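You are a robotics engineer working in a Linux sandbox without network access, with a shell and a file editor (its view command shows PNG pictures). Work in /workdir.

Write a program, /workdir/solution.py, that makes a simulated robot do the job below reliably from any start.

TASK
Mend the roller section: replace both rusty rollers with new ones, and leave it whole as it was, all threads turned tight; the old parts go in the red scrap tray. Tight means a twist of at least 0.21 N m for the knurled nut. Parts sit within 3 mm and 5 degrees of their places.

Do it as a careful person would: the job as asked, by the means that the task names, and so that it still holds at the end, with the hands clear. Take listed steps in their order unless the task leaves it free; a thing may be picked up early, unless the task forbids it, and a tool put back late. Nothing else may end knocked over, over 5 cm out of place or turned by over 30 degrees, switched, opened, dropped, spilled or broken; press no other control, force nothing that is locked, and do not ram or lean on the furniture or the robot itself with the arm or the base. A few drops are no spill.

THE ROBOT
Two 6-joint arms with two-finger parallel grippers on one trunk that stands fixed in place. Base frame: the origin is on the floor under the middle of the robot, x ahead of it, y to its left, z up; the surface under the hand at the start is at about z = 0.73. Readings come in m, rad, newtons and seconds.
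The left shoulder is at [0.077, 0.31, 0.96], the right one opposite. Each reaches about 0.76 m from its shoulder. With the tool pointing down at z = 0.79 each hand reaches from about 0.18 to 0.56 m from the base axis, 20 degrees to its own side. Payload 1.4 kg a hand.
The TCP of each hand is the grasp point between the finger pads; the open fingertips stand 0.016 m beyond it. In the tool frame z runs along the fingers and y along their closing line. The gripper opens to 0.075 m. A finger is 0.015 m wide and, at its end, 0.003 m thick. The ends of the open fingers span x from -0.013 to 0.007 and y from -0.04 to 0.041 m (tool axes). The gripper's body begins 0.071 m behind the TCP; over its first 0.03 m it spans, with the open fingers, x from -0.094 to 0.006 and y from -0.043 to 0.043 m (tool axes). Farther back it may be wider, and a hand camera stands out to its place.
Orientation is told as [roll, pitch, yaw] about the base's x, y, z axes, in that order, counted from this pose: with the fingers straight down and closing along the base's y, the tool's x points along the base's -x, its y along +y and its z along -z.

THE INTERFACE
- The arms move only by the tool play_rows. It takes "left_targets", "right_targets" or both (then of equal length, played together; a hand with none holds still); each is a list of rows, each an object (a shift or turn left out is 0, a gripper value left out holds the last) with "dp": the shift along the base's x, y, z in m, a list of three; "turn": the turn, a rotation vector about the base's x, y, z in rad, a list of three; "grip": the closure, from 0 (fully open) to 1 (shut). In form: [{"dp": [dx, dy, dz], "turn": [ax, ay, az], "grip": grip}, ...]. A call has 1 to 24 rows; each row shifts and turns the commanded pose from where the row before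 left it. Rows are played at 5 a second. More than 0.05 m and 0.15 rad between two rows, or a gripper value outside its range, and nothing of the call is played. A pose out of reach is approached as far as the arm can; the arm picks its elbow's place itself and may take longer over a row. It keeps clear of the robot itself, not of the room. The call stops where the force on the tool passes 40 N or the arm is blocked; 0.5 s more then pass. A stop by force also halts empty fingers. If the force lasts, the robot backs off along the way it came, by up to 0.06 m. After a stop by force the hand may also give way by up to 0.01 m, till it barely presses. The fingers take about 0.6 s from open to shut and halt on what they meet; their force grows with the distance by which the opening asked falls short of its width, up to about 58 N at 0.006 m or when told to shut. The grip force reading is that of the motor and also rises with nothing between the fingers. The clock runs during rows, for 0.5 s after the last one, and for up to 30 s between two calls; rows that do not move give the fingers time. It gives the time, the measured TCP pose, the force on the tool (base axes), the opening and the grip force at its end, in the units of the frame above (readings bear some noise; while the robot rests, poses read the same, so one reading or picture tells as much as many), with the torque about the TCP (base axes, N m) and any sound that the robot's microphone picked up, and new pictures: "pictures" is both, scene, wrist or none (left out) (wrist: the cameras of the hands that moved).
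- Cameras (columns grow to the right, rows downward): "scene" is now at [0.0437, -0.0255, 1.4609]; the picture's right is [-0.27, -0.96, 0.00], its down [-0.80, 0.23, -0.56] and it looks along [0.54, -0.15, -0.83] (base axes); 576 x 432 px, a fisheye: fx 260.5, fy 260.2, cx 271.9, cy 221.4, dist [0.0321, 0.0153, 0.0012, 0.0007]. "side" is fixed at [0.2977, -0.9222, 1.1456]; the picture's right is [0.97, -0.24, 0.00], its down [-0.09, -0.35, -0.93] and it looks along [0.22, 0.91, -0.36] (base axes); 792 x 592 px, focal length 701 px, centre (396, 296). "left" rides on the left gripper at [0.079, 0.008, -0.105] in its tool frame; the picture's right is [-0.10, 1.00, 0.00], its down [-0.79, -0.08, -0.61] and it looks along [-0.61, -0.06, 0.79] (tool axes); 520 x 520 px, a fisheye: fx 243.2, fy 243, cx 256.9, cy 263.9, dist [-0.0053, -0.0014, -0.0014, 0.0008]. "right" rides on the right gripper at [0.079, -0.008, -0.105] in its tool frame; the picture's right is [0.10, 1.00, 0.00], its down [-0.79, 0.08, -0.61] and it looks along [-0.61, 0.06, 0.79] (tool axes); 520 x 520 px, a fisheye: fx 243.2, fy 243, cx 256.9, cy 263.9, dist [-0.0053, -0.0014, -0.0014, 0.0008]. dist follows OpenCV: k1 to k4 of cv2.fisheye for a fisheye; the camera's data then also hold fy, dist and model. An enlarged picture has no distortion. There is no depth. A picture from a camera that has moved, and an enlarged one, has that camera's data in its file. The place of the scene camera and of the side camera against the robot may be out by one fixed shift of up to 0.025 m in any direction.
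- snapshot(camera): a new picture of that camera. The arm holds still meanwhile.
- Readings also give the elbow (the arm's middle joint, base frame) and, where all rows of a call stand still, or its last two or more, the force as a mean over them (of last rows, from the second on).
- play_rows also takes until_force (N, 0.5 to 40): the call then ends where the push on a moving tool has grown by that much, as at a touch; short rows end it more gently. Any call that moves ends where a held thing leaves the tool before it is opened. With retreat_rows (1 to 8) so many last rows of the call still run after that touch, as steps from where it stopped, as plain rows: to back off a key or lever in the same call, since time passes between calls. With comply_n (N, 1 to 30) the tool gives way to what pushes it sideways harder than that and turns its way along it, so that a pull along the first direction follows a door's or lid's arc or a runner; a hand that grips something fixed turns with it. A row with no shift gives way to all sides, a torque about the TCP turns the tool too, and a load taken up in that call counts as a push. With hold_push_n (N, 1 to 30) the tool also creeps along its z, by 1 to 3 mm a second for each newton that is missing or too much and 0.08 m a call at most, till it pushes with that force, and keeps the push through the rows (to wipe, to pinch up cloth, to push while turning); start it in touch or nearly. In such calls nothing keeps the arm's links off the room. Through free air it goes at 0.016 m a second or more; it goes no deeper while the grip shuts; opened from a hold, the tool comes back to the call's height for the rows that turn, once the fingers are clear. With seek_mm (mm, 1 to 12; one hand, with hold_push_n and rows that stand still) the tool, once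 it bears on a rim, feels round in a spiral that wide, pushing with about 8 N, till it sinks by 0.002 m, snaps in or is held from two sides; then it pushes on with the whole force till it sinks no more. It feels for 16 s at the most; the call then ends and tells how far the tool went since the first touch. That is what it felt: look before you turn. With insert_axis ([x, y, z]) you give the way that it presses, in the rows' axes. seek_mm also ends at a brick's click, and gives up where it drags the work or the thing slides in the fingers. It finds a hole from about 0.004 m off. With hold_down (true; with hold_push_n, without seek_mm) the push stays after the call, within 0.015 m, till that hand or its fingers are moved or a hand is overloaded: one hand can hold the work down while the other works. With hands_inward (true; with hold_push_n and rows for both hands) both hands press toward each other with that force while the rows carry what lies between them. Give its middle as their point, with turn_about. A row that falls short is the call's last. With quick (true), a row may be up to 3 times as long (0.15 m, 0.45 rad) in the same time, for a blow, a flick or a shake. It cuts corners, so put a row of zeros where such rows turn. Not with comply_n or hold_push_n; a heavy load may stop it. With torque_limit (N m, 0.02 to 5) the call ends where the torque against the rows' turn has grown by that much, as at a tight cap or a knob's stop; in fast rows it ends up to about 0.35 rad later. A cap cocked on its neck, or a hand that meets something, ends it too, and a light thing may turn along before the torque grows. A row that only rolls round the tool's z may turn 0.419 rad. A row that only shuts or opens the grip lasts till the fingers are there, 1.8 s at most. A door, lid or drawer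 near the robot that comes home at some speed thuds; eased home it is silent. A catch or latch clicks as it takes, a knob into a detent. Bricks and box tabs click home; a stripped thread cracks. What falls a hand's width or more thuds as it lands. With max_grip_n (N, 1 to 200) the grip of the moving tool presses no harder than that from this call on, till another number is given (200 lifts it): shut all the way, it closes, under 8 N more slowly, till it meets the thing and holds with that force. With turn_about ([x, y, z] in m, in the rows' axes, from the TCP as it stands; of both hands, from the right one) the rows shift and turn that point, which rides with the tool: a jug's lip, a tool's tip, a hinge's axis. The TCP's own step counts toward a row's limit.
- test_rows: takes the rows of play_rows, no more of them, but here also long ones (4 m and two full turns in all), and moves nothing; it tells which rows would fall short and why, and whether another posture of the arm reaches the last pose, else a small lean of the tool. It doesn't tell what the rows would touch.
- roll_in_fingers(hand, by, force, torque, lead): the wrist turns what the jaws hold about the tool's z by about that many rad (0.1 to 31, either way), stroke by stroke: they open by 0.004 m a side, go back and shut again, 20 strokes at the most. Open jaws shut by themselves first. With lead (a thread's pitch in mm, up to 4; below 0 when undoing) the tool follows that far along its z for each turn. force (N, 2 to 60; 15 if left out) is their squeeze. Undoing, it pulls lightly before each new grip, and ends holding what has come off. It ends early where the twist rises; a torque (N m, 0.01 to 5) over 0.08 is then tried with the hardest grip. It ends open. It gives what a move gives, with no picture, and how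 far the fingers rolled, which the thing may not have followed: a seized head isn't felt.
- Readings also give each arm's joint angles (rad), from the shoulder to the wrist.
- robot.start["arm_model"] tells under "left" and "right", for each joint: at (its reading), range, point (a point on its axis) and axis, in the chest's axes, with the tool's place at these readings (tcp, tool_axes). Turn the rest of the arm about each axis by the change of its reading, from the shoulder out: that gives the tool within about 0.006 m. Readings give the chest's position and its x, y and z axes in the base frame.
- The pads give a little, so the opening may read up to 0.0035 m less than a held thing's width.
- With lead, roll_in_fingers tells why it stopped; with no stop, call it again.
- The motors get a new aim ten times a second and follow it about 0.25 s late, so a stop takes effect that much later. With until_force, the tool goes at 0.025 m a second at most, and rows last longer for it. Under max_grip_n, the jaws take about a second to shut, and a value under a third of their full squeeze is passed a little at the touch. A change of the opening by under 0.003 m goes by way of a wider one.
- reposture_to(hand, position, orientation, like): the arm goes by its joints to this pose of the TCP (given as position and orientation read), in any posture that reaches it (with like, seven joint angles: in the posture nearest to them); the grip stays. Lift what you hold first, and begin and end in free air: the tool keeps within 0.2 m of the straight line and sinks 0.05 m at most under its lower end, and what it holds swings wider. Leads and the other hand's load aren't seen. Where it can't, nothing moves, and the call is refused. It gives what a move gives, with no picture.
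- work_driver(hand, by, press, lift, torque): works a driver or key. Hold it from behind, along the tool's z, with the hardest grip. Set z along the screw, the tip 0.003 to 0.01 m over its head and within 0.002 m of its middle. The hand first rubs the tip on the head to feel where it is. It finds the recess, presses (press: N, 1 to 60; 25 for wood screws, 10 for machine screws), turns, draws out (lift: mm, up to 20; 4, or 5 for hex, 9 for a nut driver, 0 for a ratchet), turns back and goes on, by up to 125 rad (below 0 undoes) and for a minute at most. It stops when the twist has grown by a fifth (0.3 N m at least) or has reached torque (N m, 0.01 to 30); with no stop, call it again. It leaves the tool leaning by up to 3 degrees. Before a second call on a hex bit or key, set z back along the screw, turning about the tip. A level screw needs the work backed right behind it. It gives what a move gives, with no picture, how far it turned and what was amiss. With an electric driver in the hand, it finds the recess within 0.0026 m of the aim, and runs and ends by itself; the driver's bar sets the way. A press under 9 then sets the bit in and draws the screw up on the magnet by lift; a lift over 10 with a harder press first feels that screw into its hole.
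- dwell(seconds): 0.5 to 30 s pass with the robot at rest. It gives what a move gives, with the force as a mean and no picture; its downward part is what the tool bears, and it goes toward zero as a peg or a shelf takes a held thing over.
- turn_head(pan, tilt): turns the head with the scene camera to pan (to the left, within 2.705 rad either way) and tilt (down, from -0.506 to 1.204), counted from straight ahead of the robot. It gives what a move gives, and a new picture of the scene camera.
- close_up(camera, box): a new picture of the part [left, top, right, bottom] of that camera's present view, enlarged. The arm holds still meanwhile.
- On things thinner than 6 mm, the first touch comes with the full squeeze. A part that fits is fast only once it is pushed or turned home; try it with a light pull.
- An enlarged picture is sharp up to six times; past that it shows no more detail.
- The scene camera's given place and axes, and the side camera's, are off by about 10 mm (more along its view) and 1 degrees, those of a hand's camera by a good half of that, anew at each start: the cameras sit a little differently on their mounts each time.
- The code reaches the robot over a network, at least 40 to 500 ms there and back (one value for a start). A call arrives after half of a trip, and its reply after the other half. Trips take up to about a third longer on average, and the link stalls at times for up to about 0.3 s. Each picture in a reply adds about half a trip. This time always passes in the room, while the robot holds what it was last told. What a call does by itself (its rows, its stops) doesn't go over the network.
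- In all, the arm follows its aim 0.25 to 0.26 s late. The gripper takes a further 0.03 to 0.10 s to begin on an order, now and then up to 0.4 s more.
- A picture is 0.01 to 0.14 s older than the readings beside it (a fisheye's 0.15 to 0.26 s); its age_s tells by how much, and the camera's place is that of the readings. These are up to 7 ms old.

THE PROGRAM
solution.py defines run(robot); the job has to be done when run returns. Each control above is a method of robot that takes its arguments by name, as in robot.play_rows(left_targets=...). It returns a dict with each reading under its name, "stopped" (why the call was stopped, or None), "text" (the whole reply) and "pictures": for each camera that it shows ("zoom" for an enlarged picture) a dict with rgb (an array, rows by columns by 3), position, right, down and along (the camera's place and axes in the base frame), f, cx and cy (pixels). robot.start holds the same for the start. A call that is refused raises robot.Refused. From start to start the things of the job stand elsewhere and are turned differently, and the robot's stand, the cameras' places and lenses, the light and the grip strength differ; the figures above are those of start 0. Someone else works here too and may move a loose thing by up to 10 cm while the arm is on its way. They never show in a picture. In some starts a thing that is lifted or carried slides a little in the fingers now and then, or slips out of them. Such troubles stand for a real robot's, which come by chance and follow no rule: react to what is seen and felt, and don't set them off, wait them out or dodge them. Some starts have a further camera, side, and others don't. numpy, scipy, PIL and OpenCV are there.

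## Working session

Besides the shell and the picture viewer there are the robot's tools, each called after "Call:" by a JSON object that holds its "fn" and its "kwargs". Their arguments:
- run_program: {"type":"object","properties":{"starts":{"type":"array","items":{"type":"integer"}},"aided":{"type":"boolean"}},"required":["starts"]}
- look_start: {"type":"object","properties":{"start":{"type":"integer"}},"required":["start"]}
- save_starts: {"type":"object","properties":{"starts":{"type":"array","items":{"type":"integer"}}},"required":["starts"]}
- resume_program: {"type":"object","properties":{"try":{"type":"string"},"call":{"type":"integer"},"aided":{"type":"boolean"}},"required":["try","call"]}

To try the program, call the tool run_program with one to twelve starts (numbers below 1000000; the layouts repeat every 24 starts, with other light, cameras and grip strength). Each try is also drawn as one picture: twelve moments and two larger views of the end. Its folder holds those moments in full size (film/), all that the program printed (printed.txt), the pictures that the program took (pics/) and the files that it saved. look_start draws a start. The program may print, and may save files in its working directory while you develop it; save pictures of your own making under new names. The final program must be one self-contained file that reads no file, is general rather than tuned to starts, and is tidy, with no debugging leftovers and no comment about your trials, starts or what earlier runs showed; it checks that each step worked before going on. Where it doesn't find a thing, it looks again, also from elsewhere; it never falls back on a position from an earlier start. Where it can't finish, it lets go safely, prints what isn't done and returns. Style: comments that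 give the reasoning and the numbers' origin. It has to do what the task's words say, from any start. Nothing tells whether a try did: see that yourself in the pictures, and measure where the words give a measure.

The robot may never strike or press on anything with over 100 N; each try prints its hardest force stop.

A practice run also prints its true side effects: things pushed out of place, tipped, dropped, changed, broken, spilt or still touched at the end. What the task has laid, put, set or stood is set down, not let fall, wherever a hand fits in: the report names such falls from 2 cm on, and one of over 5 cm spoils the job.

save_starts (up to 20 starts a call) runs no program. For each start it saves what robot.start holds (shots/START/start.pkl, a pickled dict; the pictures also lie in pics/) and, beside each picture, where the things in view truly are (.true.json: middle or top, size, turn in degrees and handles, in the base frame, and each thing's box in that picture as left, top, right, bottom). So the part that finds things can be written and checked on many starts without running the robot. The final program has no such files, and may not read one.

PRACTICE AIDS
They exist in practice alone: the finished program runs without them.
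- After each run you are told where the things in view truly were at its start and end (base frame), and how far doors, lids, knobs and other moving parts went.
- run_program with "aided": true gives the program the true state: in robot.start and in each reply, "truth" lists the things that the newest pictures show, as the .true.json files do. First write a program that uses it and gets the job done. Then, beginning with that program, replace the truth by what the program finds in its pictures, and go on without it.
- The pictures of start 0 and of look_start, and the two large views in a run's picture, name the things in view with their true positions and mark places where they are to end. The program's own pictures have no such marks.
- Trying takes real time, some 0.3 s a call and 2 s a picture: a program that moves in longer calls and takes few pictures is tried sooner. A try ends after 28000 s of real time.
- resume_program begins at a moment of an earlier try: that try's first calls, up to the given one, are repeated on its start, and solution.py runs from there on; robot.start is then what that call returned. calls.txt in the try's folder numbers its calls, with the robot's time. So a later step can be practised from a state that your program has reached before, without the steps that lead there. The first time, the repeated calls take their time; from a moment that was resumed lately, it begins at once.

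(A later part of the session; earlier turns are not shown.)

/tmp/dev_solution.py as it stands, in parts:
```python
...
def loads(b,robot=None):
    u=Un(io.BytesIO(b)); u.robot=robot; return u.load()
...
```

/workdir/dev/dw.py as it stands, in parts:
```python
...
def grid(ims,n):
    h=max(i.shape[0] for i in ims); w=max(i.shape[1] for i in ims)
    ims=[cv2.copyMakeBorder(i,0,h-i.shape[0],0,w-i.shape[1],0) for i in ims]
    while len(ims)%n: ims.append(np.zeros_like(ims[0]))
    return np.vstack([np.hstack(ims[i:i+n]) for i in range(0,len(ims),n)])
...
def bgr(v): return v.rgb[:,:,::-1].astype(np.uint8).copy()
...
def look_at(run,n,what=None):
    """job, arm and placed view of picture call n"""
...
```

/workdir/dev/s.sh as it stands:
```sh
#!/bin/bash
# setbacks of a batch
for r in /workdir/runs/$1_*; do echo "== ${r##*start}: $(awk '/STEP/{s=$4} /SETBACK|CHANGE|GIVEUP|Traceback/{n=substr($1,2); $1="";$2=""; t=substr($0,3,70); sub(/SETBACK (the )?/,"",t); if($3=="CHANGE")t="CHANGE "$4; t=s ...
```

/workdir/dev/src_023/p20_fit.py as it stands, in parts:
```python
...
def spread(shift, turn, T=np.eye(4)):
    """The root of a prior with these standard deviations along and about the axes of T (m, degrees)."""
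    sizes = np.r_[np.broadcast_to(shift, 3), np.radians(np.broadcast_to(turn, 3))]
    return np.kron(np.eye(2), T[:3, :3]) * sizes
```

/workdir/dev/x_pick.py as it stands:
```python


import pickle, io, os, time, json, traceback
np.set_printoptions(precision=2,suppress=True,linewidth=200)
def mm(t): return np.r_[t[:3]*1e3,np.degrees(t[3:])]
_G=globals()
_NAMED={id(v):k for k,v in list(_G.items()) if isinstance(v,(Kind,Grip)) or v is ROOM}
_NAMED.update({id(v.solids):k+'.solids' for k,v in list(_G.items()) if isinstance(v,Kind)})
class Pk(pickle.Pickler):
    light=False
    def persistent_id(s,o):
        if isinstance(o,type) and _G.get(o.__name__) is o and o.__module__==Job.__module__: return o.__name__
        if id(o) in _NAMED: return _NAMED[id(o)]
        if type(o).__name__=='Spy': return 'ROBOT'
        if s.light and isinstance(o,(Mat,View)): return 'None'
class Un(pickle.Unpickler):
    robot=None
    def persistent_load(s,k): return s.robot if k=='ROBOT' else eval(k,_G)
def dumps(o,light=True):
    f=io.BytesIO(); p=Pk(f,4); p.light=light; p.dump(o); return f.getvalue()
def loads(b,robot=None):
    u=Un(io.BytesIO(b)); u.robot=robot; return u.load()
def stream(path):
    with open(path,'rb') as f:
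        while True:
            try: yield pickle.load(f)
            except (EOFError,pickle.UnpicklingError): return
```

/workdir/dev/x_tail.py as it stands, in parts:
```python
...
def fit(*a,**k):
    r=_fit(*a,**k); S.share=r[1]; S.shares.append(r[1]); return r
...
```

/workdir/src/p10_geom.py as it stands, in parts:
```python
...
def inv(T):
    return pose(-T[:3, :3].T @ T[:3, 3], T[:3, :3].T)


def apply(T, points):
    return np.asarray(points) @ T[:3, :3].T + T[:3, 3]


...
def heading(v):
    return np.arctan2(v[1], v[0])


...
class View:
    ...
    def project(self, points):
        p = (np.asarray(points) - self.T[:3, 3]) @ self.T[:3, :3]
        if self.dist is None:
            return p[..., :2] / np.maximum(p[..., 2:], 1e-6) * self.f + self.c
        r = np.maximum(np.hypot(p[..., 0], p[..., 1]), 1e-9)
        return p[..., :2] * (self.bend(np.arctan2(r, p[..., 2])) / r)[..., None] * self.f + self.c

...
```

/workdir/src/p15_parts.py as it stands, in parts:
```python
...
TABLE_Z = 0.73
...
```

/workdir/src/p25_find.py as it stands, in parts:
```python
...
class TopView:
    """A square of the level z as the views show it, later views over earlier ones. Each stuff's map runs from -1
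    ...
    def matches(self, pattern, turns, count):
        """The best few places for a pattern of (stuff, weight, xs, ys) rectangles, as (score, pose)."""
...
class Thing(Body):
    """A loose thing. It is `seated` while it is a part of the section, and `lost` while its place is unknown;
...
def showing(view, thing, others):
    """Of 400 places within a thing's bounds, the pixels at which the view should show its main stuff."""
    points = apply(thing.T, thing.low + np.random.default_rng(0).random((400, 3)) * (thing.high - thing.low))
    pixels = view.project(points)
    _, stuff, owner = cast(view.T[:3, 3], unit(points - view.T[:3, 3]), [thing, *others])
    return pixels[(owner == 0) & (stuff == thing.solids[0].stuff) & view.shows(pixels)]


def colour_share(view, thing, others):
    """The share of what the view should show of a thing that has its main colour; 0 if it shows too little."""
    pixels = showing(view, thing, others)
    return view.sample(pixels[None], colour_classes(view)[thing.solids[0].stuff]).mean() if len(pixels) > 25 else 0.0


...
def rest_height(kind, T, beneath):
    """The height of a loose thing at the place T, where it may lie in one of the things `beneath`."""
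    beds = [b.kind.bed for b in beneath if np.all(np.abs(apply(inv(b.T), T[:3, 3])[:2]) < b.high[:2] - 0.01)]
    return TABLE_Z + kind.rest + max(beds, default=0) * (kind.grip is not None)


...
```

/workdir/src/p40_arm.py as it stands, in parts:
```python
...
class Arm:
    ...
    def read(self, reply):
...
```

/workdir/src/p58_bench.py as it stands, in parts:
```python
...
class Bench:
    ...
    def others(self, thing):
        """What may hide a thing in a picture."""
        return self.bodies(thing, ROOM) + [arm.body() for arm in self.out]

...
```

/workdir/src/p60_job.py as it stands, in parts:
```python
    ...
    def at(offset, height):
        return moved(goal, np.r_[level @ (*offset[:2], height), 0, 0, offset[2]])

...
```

Call:
{"fn": "run_program", "kwargs": {"starts": [48,50,51,56,57,58,59,60,63,69,70,71], "aided": true}}

```text
start 48: the program ran to its end; ended at 1613 s after 522 calls; force stops 0; side effects: none; picture: runs/027_start48/film.png
truly, at the start (base frame, m): steel roller middle [0.521, 0.363, 0.75], turned -90.0 degrees; steel roller middle [0.495, -0.055, 0.774], turned -90.0 degrees; steel roller middle [0.502, 0.174, 0.758], turned -125.0 degrees; steel roller middle [0.495, -0.195, 0.774], turned -90.0 degrees; guide bar middle [0.402, -0.09, 0.789], turned -90.0 degrees; guide bar middle [0.588, -0.09, 0.789], turned -90.0 degrees; knurled nut middle [0.402, -0.09, 0.808], turned -90.0 degrees; knurled nut middle [0.588, -0.09, 0.808], turned -90.0 degrees; rusty roller middle [0.495, 0.015, 0.774], turned -90.0 degrees; rusty roller middle [0.495, -0.125, 0.774], turned -90.0 degrees; red scrap tray top [0.465, -0.425, 0.733], turned -90.0 degrees; scrap tray middle [0.465, -0.425, 0.752], turned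 -90.0 degrees; spare reflector middle [0.445, 0.735, 0.739], turned 10.0 degrees; roller cradle middle [0.523, 0.204, 0.74], turned -125.0 degrees
truly, at the end (base frame, m): steel roller middle [0.497, 0.015, 0.774], turned -90.0 degrees; steel roller middle [0.495, -0.055, 0.774], turned -90.0 degrees; steel roller middle [0.494, -0.125, 0.774], turned -90.0 degrees; steel roller middle [0.495, -0.195, 0.774], turned -90.0 degrees; guide bar middle [0.402, -0.09, 0.789], turned -90.0 degrees; guide bar middle [0.588, -0.09, 0.789], turned -90.0 degrees; knurled nut middle [0.402, -0.09, 0.808], turned -5.0 degrees; knurled nut middle [0.588, -0.09, 0.808], turned -75.0 degrees; rusty roller middle [0.464, -0.464, 0.754], turned -90.0 degrees; rusty roller middle [0.466, -0.398, 0.754], turned -82.0 degrees; red scrap tray top [0.465, -0.425, 0.733], turned -90.0 degrees; spare reflector middle [0.445, 0.735, 0.739], turned 10.0 degrees; scrap tray middle [0.465, -0.425, 0.752], turned -90.0 degrees; brown mailer right front ear middle [0.313, 0.935, 0.731], turned to -0.0 degrees (shut 90.0, open 0.0); brown mailer right inner wall middle [0.41, 0.861, 0.731], turned to 0.0 degrees (shut 90.0, open 0.0)
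truly, parts that move: brown mailer right front ear turns from 90 (shut) to 0 (open) degrees: -0 at the start, -0 to -0 on the way, -0 at the end; brown mailer right inner wall turns from 90 (shut) to 0 (open) degrees: 0 at the start, 0 to 0 on the way, 0 at the end; brown mailer right wall top turns from 90 (shut) to 0 (open) degrees: 0 at the start, 0 to 0 on the way, 0 at the end; brown mailer right outer wall turns from 90 (shut) to 0 (open) degrees: 0 at the start, 0 to 0 on the way, 0 at the end

start 50: the program ran to its end; ended at 1757 s after 690 calls; force stops 0; side effects: none; picture: runs/027_start50/film.png
truly, at the start (base frame, m): steel roller middle [0.401, 0.44, 0.75], turned -54.0 degrees; steel roller middle [0.445, -0.005, 0.774], turned -90.0 degrees; steel roller middle [0.57, 0.211, 0.75], turned 142.0 degrees; steel roller middle [0.445, -0.145, 0.774], turned -90.0 degrees; guide bar middle [0.352, -0.04, 0.789], turned -90.0 degrees; guide bar middle [0.538, -0.04, 0.789], turned -90.0 degrees; knurled nut middle [0.352, -0.04, 0.808], turned -90.0 degrees; knurled nut middle [0.538, -0.04, 0.808], turned -90.0 degrees; rusty roller middle [0.445, 0.065, 0.774], turned -90.0 degrees; rusty roller middle [0.445, -0.075, 0.774], turned -90.0 degrees; red scrap tray top [0.415, -0.375, 0.733], turned -90.0 degrees; roller cradle middle [0.415, 0.28, 0.74], turned -90.0 degrees; scrap tray middle [0.415, -0.375, 0.752], turned -90.0 degrees
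truly, at the end (base frame, m): steel roller middle [0.446, 0.065, 0.774], turned -90.0 degrees; steel roller middle [0.445, -0.005, 0.774], turned -90.0 degrees; steel roller middle [0.447, -0.075, 0.774], turned 90.0 degrees; steel roller middle [0.445, -0.145, 0.774], turned -90.0 degrees; guide bar middle [0.352, -0.04, 0.789], turned -90.0 degrees; guide bar middle [0.537, -0.04, 0.789], turned -90.0 degrees; knurled nut middle [0.352, -0.04, 0.808], turned -36.0 degrees; knurled nut middle [0.538, -0.04, 0.808], turned -112.0 degrees; rusty roller middle [0.414, -0.414, 0.754], turned -90.0 degrees; rusty roller middle [0.415, -0.348, 0.754], turned -82.0 degrees; red scrap tray top [0.415, -0.375, 0.733], turned -90.0 degrees; spare reflector middle [0.395, 0.785, 0.739], turned 10.0 degrees; divider middle [0.435, -0.805, 0.786], turned -90.0 degrees; scrap tray middle [0.415, -0.375, 0.752], turned -90.0 degrees
truly, parts that move: brown mailer right inner wall turns from 90 (shut) to 0 (open) degrees: 0 at the start, 0 to 0 on the way, 0 at the end; brown mailer right wall top turns from 90 (shut) to 0 (open) degrees: 0 at the start, 0 to 0 on the way, 0 at the end

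start 51: the program ran to its end; ended at 1581 s after 607 calls; force stops 0; side effects: none; picture: runs/027_start51/film.png
truly, at the start (base frame, m): steel roller middle [0.386, 0.326, 0.75], turned -56.0 degrees; steel roller middle [0.495, -0.055, 0.774], turned -90.0 degrees; steel roller middle [0.53, 0.108, 0.75], turned -89.0 degrees; steel roller middle [0.495, -0.195, 0.774], turned -90.0 degrees; guide bar middle [0.402, -0.09, 0.789], turned -90.0 degrees; guide bar middle [0.588, -0.09, 0.789], turned -90.0 degrees; knurled nut middle [0.402, -0.09, 0.808], turned -90.0 degrees; knurled nut middle [0.588, -0.09, 0.808], turned -90.0 degrees; rusty roller middle [0.495, 0.015, 0.774], turned -90.0 degrees; rusty roller middle [0.495, -0.125, 0.774], turned -90.0 degrees; red scrap tray top [0.465, -0.425, 0.733], turned -90.0 degrees; roller cradle middle [0.465, 0.23, 0.74], turned -90.0 degrees; scrap tray middle [0.465, -0.425, 0.752], turned -90.0 degrees
truly, at the end (base frame, m): steel roller middle [0.497, 0.015, 0.774], turned -90.0 degrees; steel roller middle [0.495, -0.055, 0.774], turned -90.0 degrees; steel roller middle [0.496, -0.124, 0.774], turned -90.0 degrees; steel roller middle [0.495, -0.195, 0.774], turned -90.0 degrees; guide bar middle [0.402, -0.09, 0.789], turned -90.0 degrees; guide bar middle [0.588, -0.09, 0.789], turned -90.0 degrees; knurled nut middle [0.402, -0.09, 0.808], turned -27.0 degrees; knurled nut middle [0.588, -0.09, 0.808], turned -76.0 degrees; rusty roller middle [0.477, -0.451, 0.754], turned -90.0 degrees; rusty roller middle [0.463, -0.397, 0.754], turned -81.0 degrees; red scrap tray top [0.465, -0.425, 0.733], turned -90.0 degrees; spare reflector middle [0.445, 0.735, 0.739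], turned 10.0 degrees; brown mailer right front ear middle [0.313, 0.935, 0.731], turned to -0.0 degrees (shut 90.0, open 0.0); brown mailer right inner wall middle [0.41, 0.861, 0.731], turned to 0.0 degrees (shut 90.0, open 0.0)
truly, parts that move: brown mailer right front ear turns from 90 (shut) to 0 (open) degrees: -0 at the start, -0 to -0 on the way, -0 at the end; brown mailer right inner wall turns from 90 (shut) to 0 (open) degrees: 0 at the start, 0 to 0 on the way, 0 at the end; brown mailer right wall top turns from 90 (shut) to 0 (open) degrees: 0 at the start, 0 to 0 on the way, 0 at the end; brown mailer right outer wall turns from 90 (shut) to 0 (open) degrees: 0 at the start, 0 to 0 on the way, 0 at the end

start 56: the program ran to its end; ended at 1237 s after 465 calls; force stops 0; side effects: none; picture: runs/027_start56/film.png
truly, at the start (base frame, m): steel roller middle [0.426, 0.302, 0.75], turned -93.0 degrees; steel roller middle [0.395, -0.105, 0.774], turned -90.0 degrees; steel roller middle [0.298, 0.087, 0.75], turned -108.0 degrees; steel roller middle [0.395, -0.245, 0.774], turned -90.0 degrees; guide bar middle [0.302, -0.14, 0.789], turned -90.0 degrees; guide bar middle [0.488, -0.14, 0.789], turned -90.0 degrees; knurled nut middle [0.302, -0.14, 0.808], turned -90.0 degrees; knurled nut middle [0.488, -0.14, 0.808], turned -90.0 degrees; rusty roller middle [0.395, -0.035, 0.774], turned -90.0 degrees; rusty roller middle [0.395, -0.175, 0.774], turned -90.0 degrees; red scrap tray top [0.365, -0.475, 0.733], turned -90.0 degrees; roller cradle middle [0.365, 0.181, 0.74], turned -90.0 degrees; scrap tray middle [0.365, -0.475, 0.752], turned -90.0 degrees; leaflet middle [0.686, -0.128, 0.863], turned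 -92.0 degrees
truly, at the end (base frame, m): steel roller middle [0.394, -0.035, 0.774], turned -90.0 degrees; steel roller middle [0.395, -0.105, 0.774], turned -90.0 degrees; steel roller middle [0.393, -0.175, 0.774], turned 90.0 degrees; steel roller middle [0.395, -0.245, 0.774], turned -90.0 degrees; guide bar middle [0.302, -0.14, 0.789], turned -90.0 degrees; guide bar middle [0.488, -0.14, 0.789], turned -90.0 degrees; knurled nut middle [0.302, -0.14, 0.808], turned -108.0 degrees; knurled nut middle [0.488, -0.14, 0.808], turned -14.0 degrees; rusty roller middle [0.364, -0.514, 0.754], turned -90.0 degrees; rusty roller middle [0.365, -0.449, 0.754], turned -81.0 degrees; red scrap tray top [0.365, -0.475, 0.733], turned -90.0 degrees; spare reflector middle [0.345, 0.685, 0.739], turned 10.0 degrees; scrap tray middle [0.365, -0.475, 0.752], turned -90.0 degrees; brown mailer right inner wall middle [0.31, 0.811, 0.731], turned to 0.0 degrees (shut 90.0, open 0.0); brown mailer right front ear middle [0.213, 0.885, 0.731], turned to -0.0 degrees (shut 90.0, open 0.0); brown mailer right wall top middle [0.31, 0.845, 0.731], turned to 0.0 degrees (shut 90.0, open 0.0)
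truly, parts that move: brown mailer right inner wall turns from 90 (shut) to 0 (open) degrees: 0 at the start, 0 to 0 on the way, 0 at the end; brown mailer right front ear turns from 90 (shut) to 0 (open) degrees: -0 at the start, -0 to -0 on the way, -0 at the end; brown mailer right wall top turns from 90 (shut) to 0 (open) degrees: 0 at the start, 0 to 0 on the way, 0 at the end; brown mailer right outer wall turns from 90 (shut) to 0 (open) degrees: 0 at the start, 0 to 0 on the way, 0 at the end

start 57: the program ran to its end; ended at 1671 s after 543 calls; force stops 0; side effects: none; picture: runs/027_start57/film.png
truly, at the start (base frame, m): steel roller middle [0.564, 0.228, 0.75], turned 82.0 degrees; steel roller middle [0.445, 0.045, 0.774], turned -90.0 degrees; steel roller middle [0.448, 0.337, 0.758], turned -87.0 degrees; steel roller middle [0.445, -0.095, 0.774], turned -90.0 degrees; guide bar middle [0.352, 0.01, 0.789], turned -90.0 degrees; guide bar middle [0.538, 0.01, 0.789], turned -90.0 degrees; knurled nut middle [0.352, 0.01, 0.808], turned -90.0 degrees; knurled nut middle [0.538, 0.01, 0.808], turned -90.0 degrees; rusty roller middle [0.445, 0.115, 0.774], turned -90.0 degrees; rusty roller middle [0.445, -0.025, 0.774], turned -90.0 degrees; red scrap tray top [0.415, -0.325, 0.733], turned -90.0 degrees; scrap tray middle [0.415, -0.325, 0.752], turned -90.0 degrees; roller cradle middle [0.446, 0.373, 0.74], turned -87.0 degrees; leaflet middle [0.708, -0.088, 0.863], turned -85.0 degrees
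truly, at the end (base frame, m): steel roller middle [0.446, -0.025, 0.774], turned 90.0 degrees; steel roller middle [0.445, 0.045, 0.774], turned -90.0 degrees; steel roller middle [0.444, 0.115, 0.774], turned -90.0 degrees; steel roller middle [0.445, -0.095, 0.774], turned -90.0 degrees; guide bar middle [0.352, 0.01, 0.789], turned -90.0 degrees; guide bar middle [0.538, 0.01, 0.789], turned -90.0 degrees; knurled nut middle [0.352, 0.01, 0.808], turned -44.0 degrees; knurled nut middle [0.538, 0.01, 0.808], turned -72.0 degrees; rusty roller middle [0.417, -0.286, 0.754], turned -90.0 degrees; rusty roller middle [0.416, -0.354, 0.754], turned -99.0 degrees; red scrap tray top [0.415, -0.325, 0.733], turned -90.0 degrees; divider middle [0.435, -0.755, 0.786], turned -90.0 degrees; spare reflector middle [0.395, 0.835, 0.739], turned 10.0 degrees; slotted stand middle [0.435, -0.805, 0.745], turned -90.0 degrees; order card middle [0.435, -0.856, 0.775], turned 0.0 degrees; roller cradle middle [0.446, 0.373, 0.74], turned -87.0 degrees

start 58: the program ran to its end; ended at 226 s after 60 calls; force stops 0; side effects: none; picture: runs/027_start58/film.png
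truly, at the start (base frame, m): steel roller middle [0.455, 0.591, 0.75], turned -139.0 degrees; steel roller middle [0.424, 0.417, 0.774], turned -45.0 degrees; steel roller middle [0.266, 0.354, 0.75], turned -127.0 degrees; steel roller middle [0.523, 0.318, 0.774], turned -45.0 degrees; guide bar middle [0.383, 0.327, 0.789], turned -45.0 degrees; guide bar middle [0.515, 0.458, 0.789], turned -45.0 degrees; knurled nut middle [0.383, 0.327, 0.808], turned -45.0 degrees; knurled nut middle [0.515, 0.458, 0.808], turned -45.0 degrees; rusty roller middle [0.375, 0.467, 0.774], turned -45.0 degrees; rusty roller middle [0.474, 0.368, 0.774], turned -45.0 degrees; red scrap tray top [0.665, 0.134, 0.733], turned -45.0 degrees; roller cradle middle [0.202, 0.598, 0.74], turned -45.0 degrees
truly, at the end (base frame, m): steel roller middle [0.455, 0.591, 0.75], turned -139.0 degrees; steel roller middle [0.424, 0.417, 0.774], turned -45.0 degrees; steel roller middle [0.266, 0.354, 0.75], turned -127.0 degrees; steel roller middle [0.523, 0.318, 0.774], turned -45.0 degrees; guide bar middle [0.383, 0.327, 0.789], turned -45.0 degrees; guide bar middle [0.515, 0.458, 0.789], turned -45.0 degrees; knurled nut middle [0.383, 0.327, 0.808], turned -45.0 degrees; knurled nut middle [0.515, 0.458, 0.808], turned -45.0 degrees; rusty roller middle [0.375, 0.467, 0.774], turned -45.0 degrees; rusty roller middle [0.474, 0.368, 0.774], turned -45.0 degrees; red scrap tray top [0.665, 0.134, 0.733], turned -45.0 degrees; roller cradle middle [0.202, 0.598, 0.74], turned -45.0 degrees
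GIVEUP finding the parts a new roller could not be found

start 59: the program ran to its end; ended at 1276 s after 505 calls; force stops 0; side effects: none; picture: runs/027_start59/film.png
truly, at the start (base frame, m): steel roller middle [0.379, 0.374, 0.75], turned -77.0 degrees; steel roller middle [0.445, -0.055, 0.774], turned -90.0 degrees; steel roller middle [0.325, 0.117, 0.75], turned -106.0 degrees; steel roller middle [0.445, -0.195, 0.774], turned -90.0 degrees; guide bar middle [0.352, -0.09, 0.789], turned -90.0 degrees; guide bar middle [0.538, -0.09, 0.789], turned -90.0 degrees; knurled nut middle [0.352, -0.09, 0.808], turned -90.0 degrees; knurled nut middle [0.538, -0.09, 0.808], turned -90.0 degrees; rusty roller middle [0.445, 0.015, 0.774], turned -90.0 degrees; rusty roller middle [0.445, -0.125, 0.774], turned -90.0 degrees; red scrap tray top [0.415, -0.425, 0.733], turned -90.0 degrees; roller cradle middle [0.415, 0.23, 0.74], turned -90.0 degrees; scrap tray middle [0.415, -0.425, 0.752], turned -90.0 degrees
truly, at the end (base frame, m): steel roller middle [0.445, 0.015, 0.774], turned -90.0 degrees; steel roller middle [0.445, -0.055, 0.774], turned -90.0 degrees; steel roller middle [0.444, -0.125, 0.774], turned 90.0 degrees; steel roller middle [0.445, -0.195, 0.774], turned -90.0 degrees; guide bar middle [0.352, -0.09, 0.789], turned -90.0 degrees; guide bar middle [0.538, -0.089, 0.789], turned -90.0 degrees; knurled nut middle [0.251, -0.015, 0.74], turned 63.0 degrees; knurled nut middle [0.503, -0.098, 0.744], turned -111.0 degrees; rusty roller middle [0.428, -0.45, 0.754], turned -90.0 degrees; rusty roller middle [0.415, -0.399, 0.754], turned -82.0 degrees; red scrap tray top [0.415, -0.425, 0.733], turned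 -90.0 degrees; spare reflector middle [0.395, 0.735, 0.739], turned 10.0 degrees; brown mailer right inner wall middle [0.36, 0.861, 0.731], turned to 0.0 degrees (shut 90.0, open 0.0); scrap tray middle [0.415, -0.425, 0.752], turned -90.0 degrees; divider middle [0.435, -0.855, 0.786], turned -90.0 degrees; brown mailer right front ear middle [0.263, 0.935, 0.731], turned to -0.0 degrees (shut 90.0, open 0.0)
truly, parts that move: brown mailer right inner wall turns from 90 (shut) to 0 (open) degrees: 0 at the start, 0 to 0 on the way, 0 at the end; brown mailer right front ear turns from 90 (shut) to 0 (open) degrees: -0 at the start, -0 to -0 on the way, -0 at the end; brown mailer right wall top turns from 90 (shut) to 0 (open) degrees: 0 at the start, 0 to 0 on the way, 0 at the end
GIVEUP screwing the nuts tight a nut could not be found

start 60: the program ran to its end; ended at 1527 s after 558 calls; force stops 0; side effects: none; picture: runs/027_start60/film.png
truly, at the start (base frame, m): steel roller middle [0.38, 0.393, 0.758], turned -80.0 degrees; steel roller middle [0.445, 0.045, 0.774], turned -90.0 degrees; steel roller middle [0.547, 0.228, 0.75], turned -70.0 degrees; steel roller middle [0.445, -0.095, 0.774], turned -90.0 degrees; guide bar middle [0.352, 0.01, 0.789], turned -90.0 degrees; guide bar middle [0.538, 0.01, 0.789], turned -90.0 degrees; knurled nut middle [0.352, 0.01, 0.808], turned -90.0 degrees; knurled nut middle [0.538, 0.01, 0.808], turned -90.0 degrees; rusty roller middle [0.445, 0.115, 0.774], turned -90.0 degrees; rusty roller middle [0.445, -0.025, 0.774], turned -90.0 degrees; red scrap tray top [0.415, -0.325, 0.733], turned -90.0 degrees; roller cradle middle [0.386, 0.358, 0.74], turned -80.0 degrees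; scrap tray middle [0.415, -0.325, 0.752], turned -90.0 degrees; leaflet middle [0.667, -0.072, 0.863], turned -90.0 degrees
truly, at the end (base frame, m): steel roller middle [0.446, 0.115, 0.774], turned -90.0 degrees; steel roller middle [0.445, 0.045, 0.774], turned -90.0 degrees; steel roller middle [0.447, -0.025, 0.774], turned -90.0 degrees; steel roller middle [0.445, -0.095, 0.774], turned -90.0 degrees; guide bar middle [0.352, 0.011, 0.789], turned -90.0 degrees; guide bar middle [0.538, 0.01, 0.789], turned -90.0 degrees; knurled nut middle [0.352, 0.01, 0.808], turned -35.0 degrees; knurled nut middle [0.538, 0.01, 0.808], turned -45.0 degrees; rusty roller middle [0.413, -0.367, 0.754], turned -90.0 degrees; rusty roller middle [0.413, -0.3, 0.754], turned -81.0 degrees; red scrap tray top [0.415, -0.325, 0.733], turned -90.0 degrees; divider middle [0.435, -0.755, 0.786], turned -90.0 degrees; spare reflector middle [0.395, 0.835, 0.739], turned 10.0 degrees; slotted stand middle [0.435, -0.805, 0.745], turned -90.0 degrees; order card middle [0.435, -0.856, 0.775], turned 0.0 degrees; roller cradle middle [0.386, 0.358, 0.74], turned -80.0 degrees

start 63: the program ran to its end; ended at 1634 s after 585 calls; force stops 0; side effects: none; picture: runs/027_start63/film.png
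truly, at the start (base frame, m): steel roller middle [0.451, 0.432, 0.75], turned 68.0 degrees; steel roller middle [0.445, -0.005, 0.774], turned -90.0 degrees; steel roller middle [0.32, 0.194, 0.75], turned 58.0 degrees; steel roller middle [0.445, -0.145, 0.774], turned -90.0 degrees; guide bar middle [0.352, -0.04, 0.789], turned -90.0 degrees; guide bar middle [0.538, -0.04, 0.789], turned -90.0 degrees; knurled nut middle [0.352, -0.04, 0.808], turned -90.0 degrees; knurled nut middle [0.538, -0.04, 0.808], turned -90.0 degrees; rusty roller middle [0.445, 0.065, 0.774], turned -90.0 degrees; rusty roller middle [0.445, -0.075, 0.774], turned -90.0 degrees; red scrap tray top [0.415, -0.375, 0.733], turned -90.0 degrees; roller cradle middle [0.415, 0.28, 0.74], turned -90.0 degrees; scrap tray middle [0.415, -0.375, 0.752], turned -90.0 degrees
truly, at the end (base frame, m): steel roller middle [0.444, 0.065, 0.774], turned 90.0 degrees; steel roller middle [0.445, -0.005, 0.774], turned -90.0 degrees; steel roller middle [0.443, -0.075, 0.774], turned -90.0 degrees; steel roller middle [0.445, -0.145, 0.774], turned -90.0 degrees; guide bar middle [0.352, -0.04, 0.789], turned -90.0 degrees; guide bar middle [0.538, -0.039, 0.789], turned -90.0 degrees; knurled nut middle [0.352, -0.04, 0.808], turned -38.0 degrees; knurled nut middle [0.538, -0.04, 0.808], turned -99.0 degrees; rusty roller middle [0.414, -0.412, 0.754], turned -90.0 degrees; rusty roller middle [0.414, -0.348, 0.754], turned -81.0 degrees; red scrap tray top [0.415, -0.375, 0.733], turned -90.0 degrees; divider middle [0.435, -0.805, 0.786], turned -90.0 degrees; spare reflector middle [0.395, 0.785, 0.739], turned 10.0 degrees; slotted stand middle [0.435, -0.855, 0.745], turned -90.0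 degrees
truly, parts that move: brown mailer right inner wall turns from 90 (shut) to 0 (open) degrees: 0 at the start, 0 to 0 on the way, 0 at the end; brown mailer right wall top turns from 90 (shut) to 0 (open) degrees: 0 at the start, 0 to 0 on the way, 0 at the end

start 69: the program ran to its end; ended at 1356 s after 502 calls; force stops 0; side effects: none; picture: runs/027_start69/film.png
truly, at the start (base frame, m): steel roller middle [0.237, 0.508, 0.758], turned -52.0 degrees; steel roller middle [0.495, 0.276, 0.774], turned -45.0 degrees; steel roller middle [0.473, 0.465, 0.75], turned -39.0 degrees; steel roller middle [0.594, 0.177, 0.774], turned -45.0 degrees; guide bar middle [0.454, 0.185, 0.789], turned -45.0 degrees; guide bar middle [0.585, 0.317, 0.789], turned -45.0 degrees; knurled nut middle [0.454, 0.185, 0.808], turned -45.0 degrees; knurled nut middle [0.585, 0.317, 0.808], turned -45.0 degrees; rusty roller middle [0.445, 0.325, 0.774], turned -45.0 degrees; rusty roller middle [0.544, 0.226, 0.774], turned -45.0 degrees; red scrap tray top [0.735, -0.007, 0.733], turned -45.0 degrees; roller cradle middle [0.259, 0.48, 0.74], turned -52.0 degrees
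truly, at the end (base frame, m): steel roller middle [0.446, 0.326, 0.774], turned -45.0 degrees; steel roller middle [0.495, 0.276, 0.774], turned -45.0 degrees; steel roller middle [0.545, 0.226, 0.774], turned -45.0 degrees; steel roller middle [0.594, 0.177, 0.774], turned -45.0 degrees; guide bar middle [0.454, 0.186, 0.789], turned -45.0 degrees; guide bar middle [0.585, 0.317, 0.789], turned -45.0 degrees; knurled nut middle [0.454, 0.185, 0.808], turned 126.0 degrees; knurled nut middle [0.585, 0.317, 0.808], turned -51.0 degrees; rusty roller middle [0.726, 0.003, 0.754], turned -45.0 degrees; rusty roller middle [0.776, -0.044, 0.754], turned -44.0 degrees; red scrap tray top [0.735, -0.006, 0.733], turned -45.0 degrees; roller cradle middle [0.259, 0.48, 0.74], turned -52.0 degrees; spare reflector middle [-0.099, 0.799, 0.739], turned 55.0 degrees

start 70: the program ran to its end; ended at 1088 s after 330 calls; force stops 0; side effects: none; picture: runs/027_start70/film.png
truly, at the start (base frame, m): steel roller middle [0.452, 0.361, 0.758], turned -90.0 degrees; steel roller middle [0.495, -0.005, 0.774], turned -90.0 degrees; steel roller middle [0.585, 0.233, 0.752], turned 40.0 degrees; steel roller middle [0.495, -0.145, 0.774], turned -90.0 degrees; guide bar middle [0.402, -0.04, 0.789], turned -90.0 degrees; guide bar middle [0.588, -0.04, 0.789], turned -90.0 degrees; knurled nut middle [0.402, -0.04, 0.808], turned -90.0 degrees; knurled nut middle [0.588, -0.04, 0.808], turned -90.0 degrees; rusty roller middle [0.495, 0.065, 0.774], turned -90.0 degrees; rusty roller middle [0.495, -0.075, 0.774], turned -90.0 degrees; red scrap tray top [0.465, -0.375, 0.733], turned -90.0 degrees; scrap tray middle [0.465, -0.375, 0.752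], turned -90.0 degrees; roller cradle middle [0.452, 0.325, 0.74], turned -90.0 degrees
truly, at the end (base frame, m): steel roller middle [0.497, 0.058, 0.785], turned -90.0 degrees; steel roller middle [0.495, -0.005, 0.774], turned -90.0 degrees; steel roller middle [0.495, -0.075, 0.774], turned 90.0 degrees; steel roller middle [0.495, -0.145, 0.774], turned -90.0 degrees; guide bar middle [0.353, -0.032, 0.739], turned -90.0 degrees; guide bar middle [0.299, 0.008, 0.739], turned -90.0 degrees; knurled nut middle [0.3, -0.205, 0.74], turned 10.0 degrees; knurled nut middle [0.378, 0.192, 0.74], turned -55.0 degrees; rusty roller middle [0.464, -0.414, 0.754], turned -90.0 degrees; rusty roller middle [0.464, -0.347, 0.754], turned -81.0 degrees; red scrap tray top [0.465, -0.375, 0.733], turned -90.0 degrees; spare reflector middle [0.445, 0.785, 0.739], turned 10.0 degrees; divider middle [0.485, -0.805, 0.786], turned -90.0 degrees
truly, parts that move: brown mailer right inner wall turns from 90 (shut) to 0 (open) degrees: 0 at the start, 0 to 0 on the way, 0 at the end; brown mailer right wall top turns from 90 (shut) to 0 (open) degrees: 0 at the start, 0 to 0 on the way, 0 at the end
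GIVEUP fitting the new rollers no way was found to move the new roller

start 71: the program ran to its end; ended at 1407 s after 521 calls; force stops 0; side effects: none; picture: runs/027_start71/film.png
truly, at the start (base frame, m): steel roller middle [0.376, 0.368, 0.75], turned 127.0 degrees; steel roller middle [0.445, -0.055, 0.774], turned -90.0 degrees; steel roller middle [0.481, 0.138, 0.75], turned 96.0 degrees; steel roller middle [0.445, -0.195, 0.774], turned -90.0 degrees; guide bar middle [0.352, -0.09, 0.789], turned -90.0 degrees; guide bar middle [0.538, -0.09, 0.789], turned -90.0 degrees; knurled nut middle [0.352, -0.09, 0.808], turned -90.0 degrees; knurled nut middle [0.538, -0.09, 0.808], turned -90.0 degrees; rusty roller middle [0.445, 0.015, 0.774], turned -90.0 degrees; rusty roller middle [0.445, -0.125, 0.774], turned -90.0 degrees; red scrap tray top [0.415, -0.425, 0.733], turned -90.0 degrees; roller cradle middle [0.415, 0.23, 0.74], turned -90.0 degrees; scrap tray middle [0.415, -0.425, 0.752], turned -90.0 degrees
truly, at the end (base frame, m): steel roller middle [0.447, 0.015, 0.774], turned 90.0 degrees; steel roller middle [0.445, -0.055, 0.774], turned -90.0 degrees; steel roller middle [0.446, -0.125, 0.774], turned 90.0 degrees; steel roller middle [0.445, -0.195, 0.774], turned -90.0 degrees; guide bar middle [0.352, -0.09, 0.789], turned -90.0 degrees; guide bar middle [0.538, -0.09, 0.789], turned -90.0 degrees; knurled nut middle [0.352, -0.09, 0.808], turned -33.0 degrees; knurled nut middle [0.538, -0.09, 0.808], turned -117.0 degrees; rusty roller middle [0.414, -0.463, 0.754], turned -90.0 degrees; rusty roller middle [0.413, -0.399, 0.754], turned -81.0 degrees; red scrap tray top [0.415, -0.425, 0.733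], turned -90.0 degrees; spare reflector middle [0.395, 0.735, 0.739], turned 10.0 degrees; scrap tray middle [0.415, -0.425, 0.752], turned -90.0 degrees; brown mailer right inner wall middle [0.36, 0.861, 0.731], turned to 0.0 degrees (shut 90.0, open 0.0); brown mailer right front ear middle [0.263, 0.935, 0.731], turned to -0.0 degrees (shut 90.0, open 0.0); divider middle [0.435, -0.855, 0.786], turned -90.0 degrees
truly, parts that move: brown mailer right inner wall turns from 90 (shut) to 0 (open) degrees: 0 at the start, 0 to 0 on the way, 0 at the end; brown mailer right front ear turns from 90 (shut) to 0 (open) degrees: -0 at the start, -0 to -0 on the way, -0 at the end; brown mailer right wall top turns from 90 (shut) to 0 (open) degrees: 0 at the start, 0 to 0 on the way, 0 at the end
```

```bash
cd /workdir; dev/s.sh 027; ln -sfn runs/027_start58 /dev/null 2>/dev/null; ls runs | grep 027 | head -3; ls -la runs | tail -5
```

```text
== 48: 
== 50:  | s9@163 stopped in row 13 (right hand): the held t | s14@255 CHANGE cradle
== 51:  | s14@296 new roller did not go down into its place | s14@337 CHANGE cradle
== 56: 
== 57:  | s9@177 stopped in row 9 (left hand): the held thi | s16@336 bar is not where it was | s16@347 stopped in row 12 (left hand): the held th
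== 58:  | s4@59 GIVEUP finding the parts a new roller coul
== 59:  | s17@419 fingers lost the nut+ | s17@436 nut is not where it was+ | s17@503 GIVEUP screwing the nuts tight a nut could
== 60: 
== 63:  | s13@285 new roller did not find its seat | s13@301 new roller did not go down into its place
== 69:  | s11@192 stopped in row 12 (right hand): the arm wa+
== 70:  | s8@160 nut does not show in the fingers as it sho | s13@252 CHANGE cradle+ | s13@264 stopped in row 1 (left hand): the held thi | s14@295 CHANGE cradle | s14@309 stopped in row 5 (left hand): the held thi | s14@318 new roller is not where it was | s14@322 no way was found to move the new roller+++++ | s14@328 GIVEUP fitting the new rollers no way was 
== 71: 
027_start48
027_start50
027_start51
drwxr-xr-x  4 agent agent 4096 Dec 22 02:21 027_start60
drwxr-xr-x  4 agent agent 4096 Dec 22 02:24 027_start63
drwxr-xr-x  4 agent agent 4096 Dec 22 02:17 027_start69
drwxr-xr-x  4 agent agent 4096 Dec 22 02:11 027_start70
drwxr-xr-x  4 agent agent 4096 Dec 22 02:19 027_start71
```

```bash
cd /workdir && cut -c1-150 runs/027_start58/out.txt | head -70; ls runs/027_start58/pics | head -60
```

```text
[0 0] STEP 0 survey cpu 0
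[9 20]  frame [460.78 382.59 730.  ] 44.2 leaflet [array([221.2, -36.5,  -0. ,   6. ,  -0. ])]
[9 20]    scrap tray [ -30.1 -334.6   -0.    -0.1    0. ] 
[9 20]    cradle LOST err [  29.3 -320.   -10. ] yaw 0.0 tilt(true) 0.0
[9 20]    new roller [-156.9  102.6   20.   -81.6   -0.3] err [-0.3  0.5  0. ] yaw 0.4 tilt(true) 0.0
[9 20]    new roller LOST err [  0.4 -35.  -44. ] yaw 0.0 tilt(true) 0.0
[9 20] STEP 1 calibrate cpu 19
[12 52]   look r placed 0.77 [ 18.4 -16.9 -13.2  -4.3   0.5  -0.4]
[14 57]   look r placed 0.90 [-5.4 -9.5  6.7 -1.5  0.  -0.8]
[16 65]   look r placed 0.89 [-0.1  0.5 -0.6  0.1  0.1  0.1]
[16 65] STEP 2 calibrate cpu 24
[21 86]   look l placed 0.59 [ 9.8 -9.1  0.2  1.8  0.5 -7.4]
[23 92]   look l placed 0.88 [-1.8 -0.7 -0.8  0.3 -0.3 -0.5]
[25 101]   look l placed 0.92 [0.2 1.  0.6 0.3 0.1 0.2]
[25 101] STEP 3 search new roller cpu 29
[25 101] STEP 4 search new roller cpu 29
[25 101]  SEARCH new roller
[27 108]   look l placed 0.99 [-0.4 -0.2  0.1  0.  -0.   0. ]
[29 115]   look l placed 0.90 [-0.3 -0.2 -0.2  0.   0.  -0.2]
[31 124]   look l placed 0.94 [ 0.1  0.4  0.1 -0.  -0.   0. ]
[40 150]   look r placed 0.91 [ 0.7  0.8  1.1  0.2 -0.   0.1]
[45 171]   look l placed 0.92 [-0.2  0.5  0.7  0.   0.   0.1]
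[47 178]   look l placed 0.93 [ 0.5  0.8  0.9  0.2 -0.1 -0. ]
[49 185]   look l placed 0.98 [-0.2  0.   0.   0.   0.  -0. ]
[52 195]   look l placed 0.96 [-0.3  0.  -0.2 -0.1  0.1  0. ]
[54 203]   look l placed 0.95 [-0.8  0.2 -0.3 -0.   0.   0. ]
[57 212]   look l placed 0.86 [-0.  -0.6 -0.1 -0.   0.  -0.1]
[59 219]   look l placed 0.92 [-0.2 -0.2 -0.1 -0.   0.  -0. ]
[59 219] GIVEUP finding the parts a new roller could not be found
000_left.json
000_left.png
000_right.json
000_right.png
000_scene.json
000_scene.png
000_side.json
000_side.png
007_scene.json
007_scene.png
008_zoom.json
008_zoom.png
009_zoom.json
009_zoom.png
010_zoom.json
010_zoom.png
011_zoom.json
011_zoom.png
016_right.json
016_right.png
019_right.json
019_right.png
022_right.json
022_right.png
030_left.json
030_left.png
033_left.json
033_left.png
036_left.json
036_left.png
039_left.json
039_left.png
042_left.json
042_left.png
045_left.json
045_left.png
049_scene.json
049_scene.png
050_zoom.json
050_zoom.png
051_zoom.json
051_zoom.png
052_zoom.json
052_zoom.png
056_right.json
056_right.png
063_left.json
063_left.png
066_left.json
066_left.png
068_left.json
068_left.png
072_left.json
072_left.png
075_left.json
075_left.png
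078_left.json
078_left.png
081_left.json
081_left.png
```

```bash
cd /workdir && cat > /tmp/v.py <<'EOF'
import sys,cv2,numpy as np
run=sys.argv[1]; ims=[cv2.imread(f'/workdir/runs/{run}/pics/{n}.png') for n in sys.argv[2:]]
ims=[cv2.resize(i,None,fx=440/i.shape[0],fy=440/i.shape[0],interpolation=cv2.INTER_AREA) for i in ims]
n=min(3,len(ims)) if len(ims)!=4 else 2
h=max(i.shape[0] for i in ims); w=max(i.shape[1] for i in ims)
ims=[cv2.copyMakeBorder(i,0,h-i.shape[0],0,w-i.shape[1],0) for i in ims]
while len(ims)%n: ims.append(np.zeros_like(ims[0]))
cv2.imwrite('/tmp/m.png',np.vstack([np.hstack(ims[i:i+n]) for i in range(0,len(ims),n)]))
EOF
python3 /tmp/v.py 027_start58 007_scene 010_zoom 081_left 078_left
```

```text
(no output)
```

View /tmp/m.png

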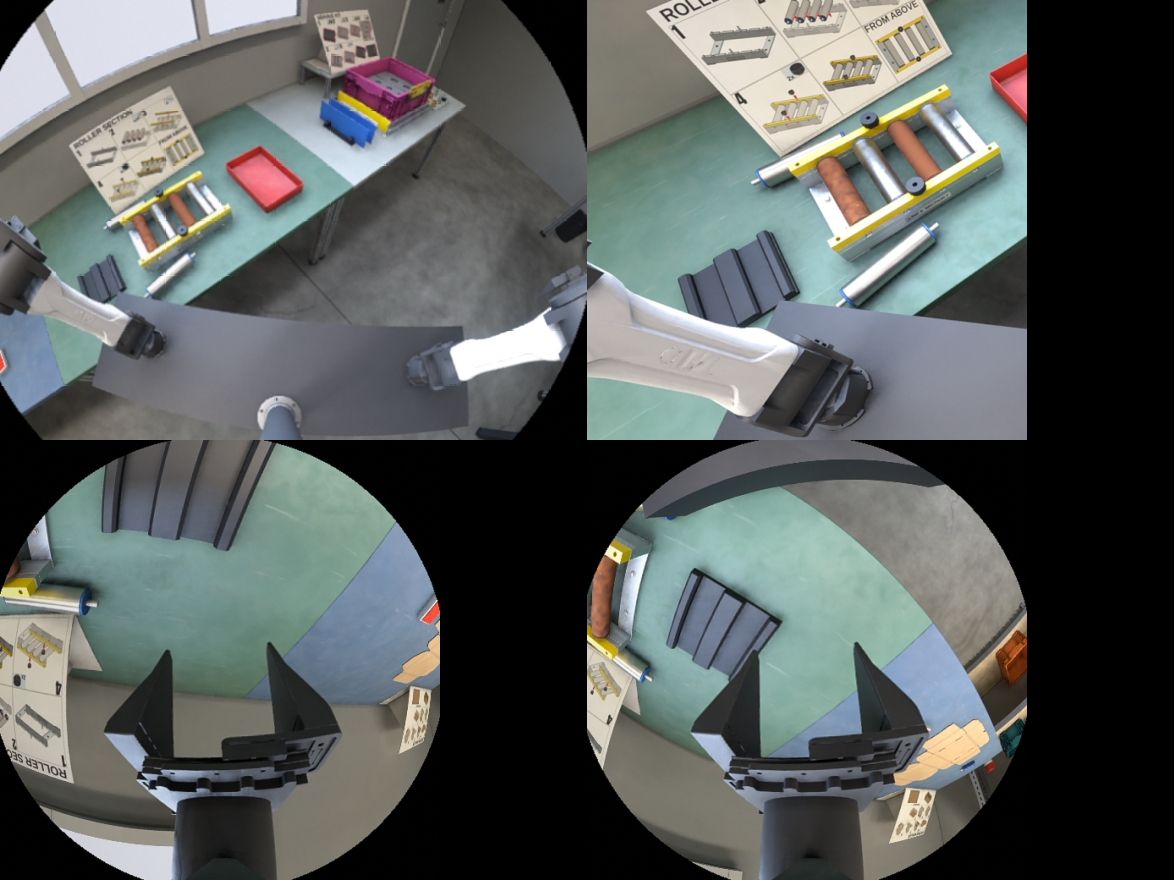

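```bash
cd /workdir && cat > dev/t_hunt.py <<'EOF'
exec(open('/workdir/dev/dw.py').read())
run=sys.argv[1]; idx=int(sys.argv[2]); ims=[]
mat=loads(open(f'/workdir/runs/{run}/mat.pkl','rb').read())
for n in map(int,sys.argv[3:]):
    job,arm,v=look_at(run,n); job.mat=mat; th=job.things[idx]; job.out=[arm]
    beneath=job.beneath(th); known=[b for b in job.others(th) if b not in beneath]
    top=TopView([v],TABLE_Z+th.kind.level,job.frame.T[:3,3],0.45,known); o=[]
    im=bgr(v)
    for score,T in top.matches(th.kind.pattern,th.kind.turns,4):
        T[2,3]=rest_height(th.kind,T,beneath); t=Thing(th.kind,T)
        root=np.hstack([spread(*t.kind.doubt,t.T),spread((0.003,0.003,0.0005),0)[:,:3]])
        m,sh,_=fit(v,[t],known+beneath,t.T[:3,3],root); A=inv(job.frame.T)@m@T
        o.append('%.2f sh%.2f c%.2f n%d (%.0f,%.0f,%.0f)'%(score,sh,colour_share(v,t.at(m@T),known+beneath),len(showing(v,t.at(m@T),known+beneath)),A[0,3]*1e3,A[1,3]*1e3,np.degrees(heading(A[:3,0]))))
        cv2.circle(im,tuple(v.project(T[:3,3]).astype(int)),5,(0,0,255),1)
    print(n,th.kind.name,'eye',(apply(inv(job.frame.T),v.T[:3,3])*1e3).round(0),*o,sep=' | '); ims.append(cv2.resize(im,(400,400)))
cv2.imwrite('/tmp/m.png',grid(ims,3))
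EOF
python3 dev/t_hunt.py 027_start58 11 23 25 27 29 31 52 54 57 59
```

```text
23 | new roller | eye | [-89. -19. 263.] | 0.42 sh0.11 c0.30 n299 (-88,261,88) | 0.38 sh0.16 c0.71 n284 (-133,101,114) | 0.34 sh0.19 c0.99 n90 (143,90,65) | 0.30 sh0.14 c0.78 n156 (-86,28,131)
25 | new roller | eye | [ -0.  88. 266.] | 0.66 sh0.91 c0.65 n197 (147,136,86) | 0.60 sh0.06 c0.86 n302 (-306,-2,13) | 0.54 sh0.09 c0.99 n304 (-250,-159,93) | 0.51 sh0.07 c0.95 n318 (-250,-47,89)
27 | new roller | eye | [-103.   76.  265.] | 0.83 sh0.04 c0.61 n294 (-20,-534,4) | 0.62 sh0.02 c0.94 n297 (-256,-314,87) | 0.62 sh0.16 c0.86 n258 (28,-568,64) | 0.61 sh0.09 c0.97 n303 (-260,-65,90)
29 | new roller | eye | [-89. -11. 265.] | 0.47 sh0.11 c0.33 n299 (-84,260,87) | 0.41 sh0.07 c0.35 n256 (-84,330,93) | 0.39 sh0.18 c0.58 n258 (-121,90,108) | 0.30 sh0.09 c0.74 n149 (-83,15,-40)
31 | new roller | eye | [-10.  88. 266.] | 0.69 sh0.99 c0.68 n211 (147,136,85) | 0.58 sh0.03 c0.86 n266 (-247,-257,87) | 0.57 sh0.15 c0.85 n277 (-287,-263,132) | 0.56 sh0.08 c0.84 n306 (-300,1,13)
52 | new roller | eye | [-229.  190.  265.] | 0.67 sh0.02 c0.90 n309 (-311,54,40) | 0.63 sh0.08 c0.85 n268 (-205,309,134) | 0.61 sh0.02 c0.88 n289 (-266,-304,89) | 0.61 sh0.07 c0.73 n307 (-261,203,-24)
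54 | new roller | eye | [-60. 185. 229.] | 0.62 sh0.88 c0.86 n200 (148,137,87) | 0.47 sh0.10 c0.19 n283 (149,218,75) | 0.45 sh0.00 c0.85 n124 (82,-472,132) | 0.44 sh0.00 c0.39 n234 (140,-485,20)
57 | new roller | eye | [-221.  347.  266.] | 0.64 sh0.06 c0.71 n313 (-267,312,90) | 0.51 sh0.02 c0.48 n232 (392,234,120) | 0.45 sh0.02 c0.36 n293 (-240,231,-35) | 0.44 sh0.07 c0.39 n337 (-231,305,135)
59 | new roller | eye | [-54. 347. 229.] | 0.73 sh0.64 c0.67 n207 (151,129,83) | 0.51 sh0.02 c0.55 n227 (403,225,120) | 0.51 sh0.00 c0.64 n254 (-41,326,88) | 0.37 sh0.02 c0.61 n251 (-58,385,123)
```

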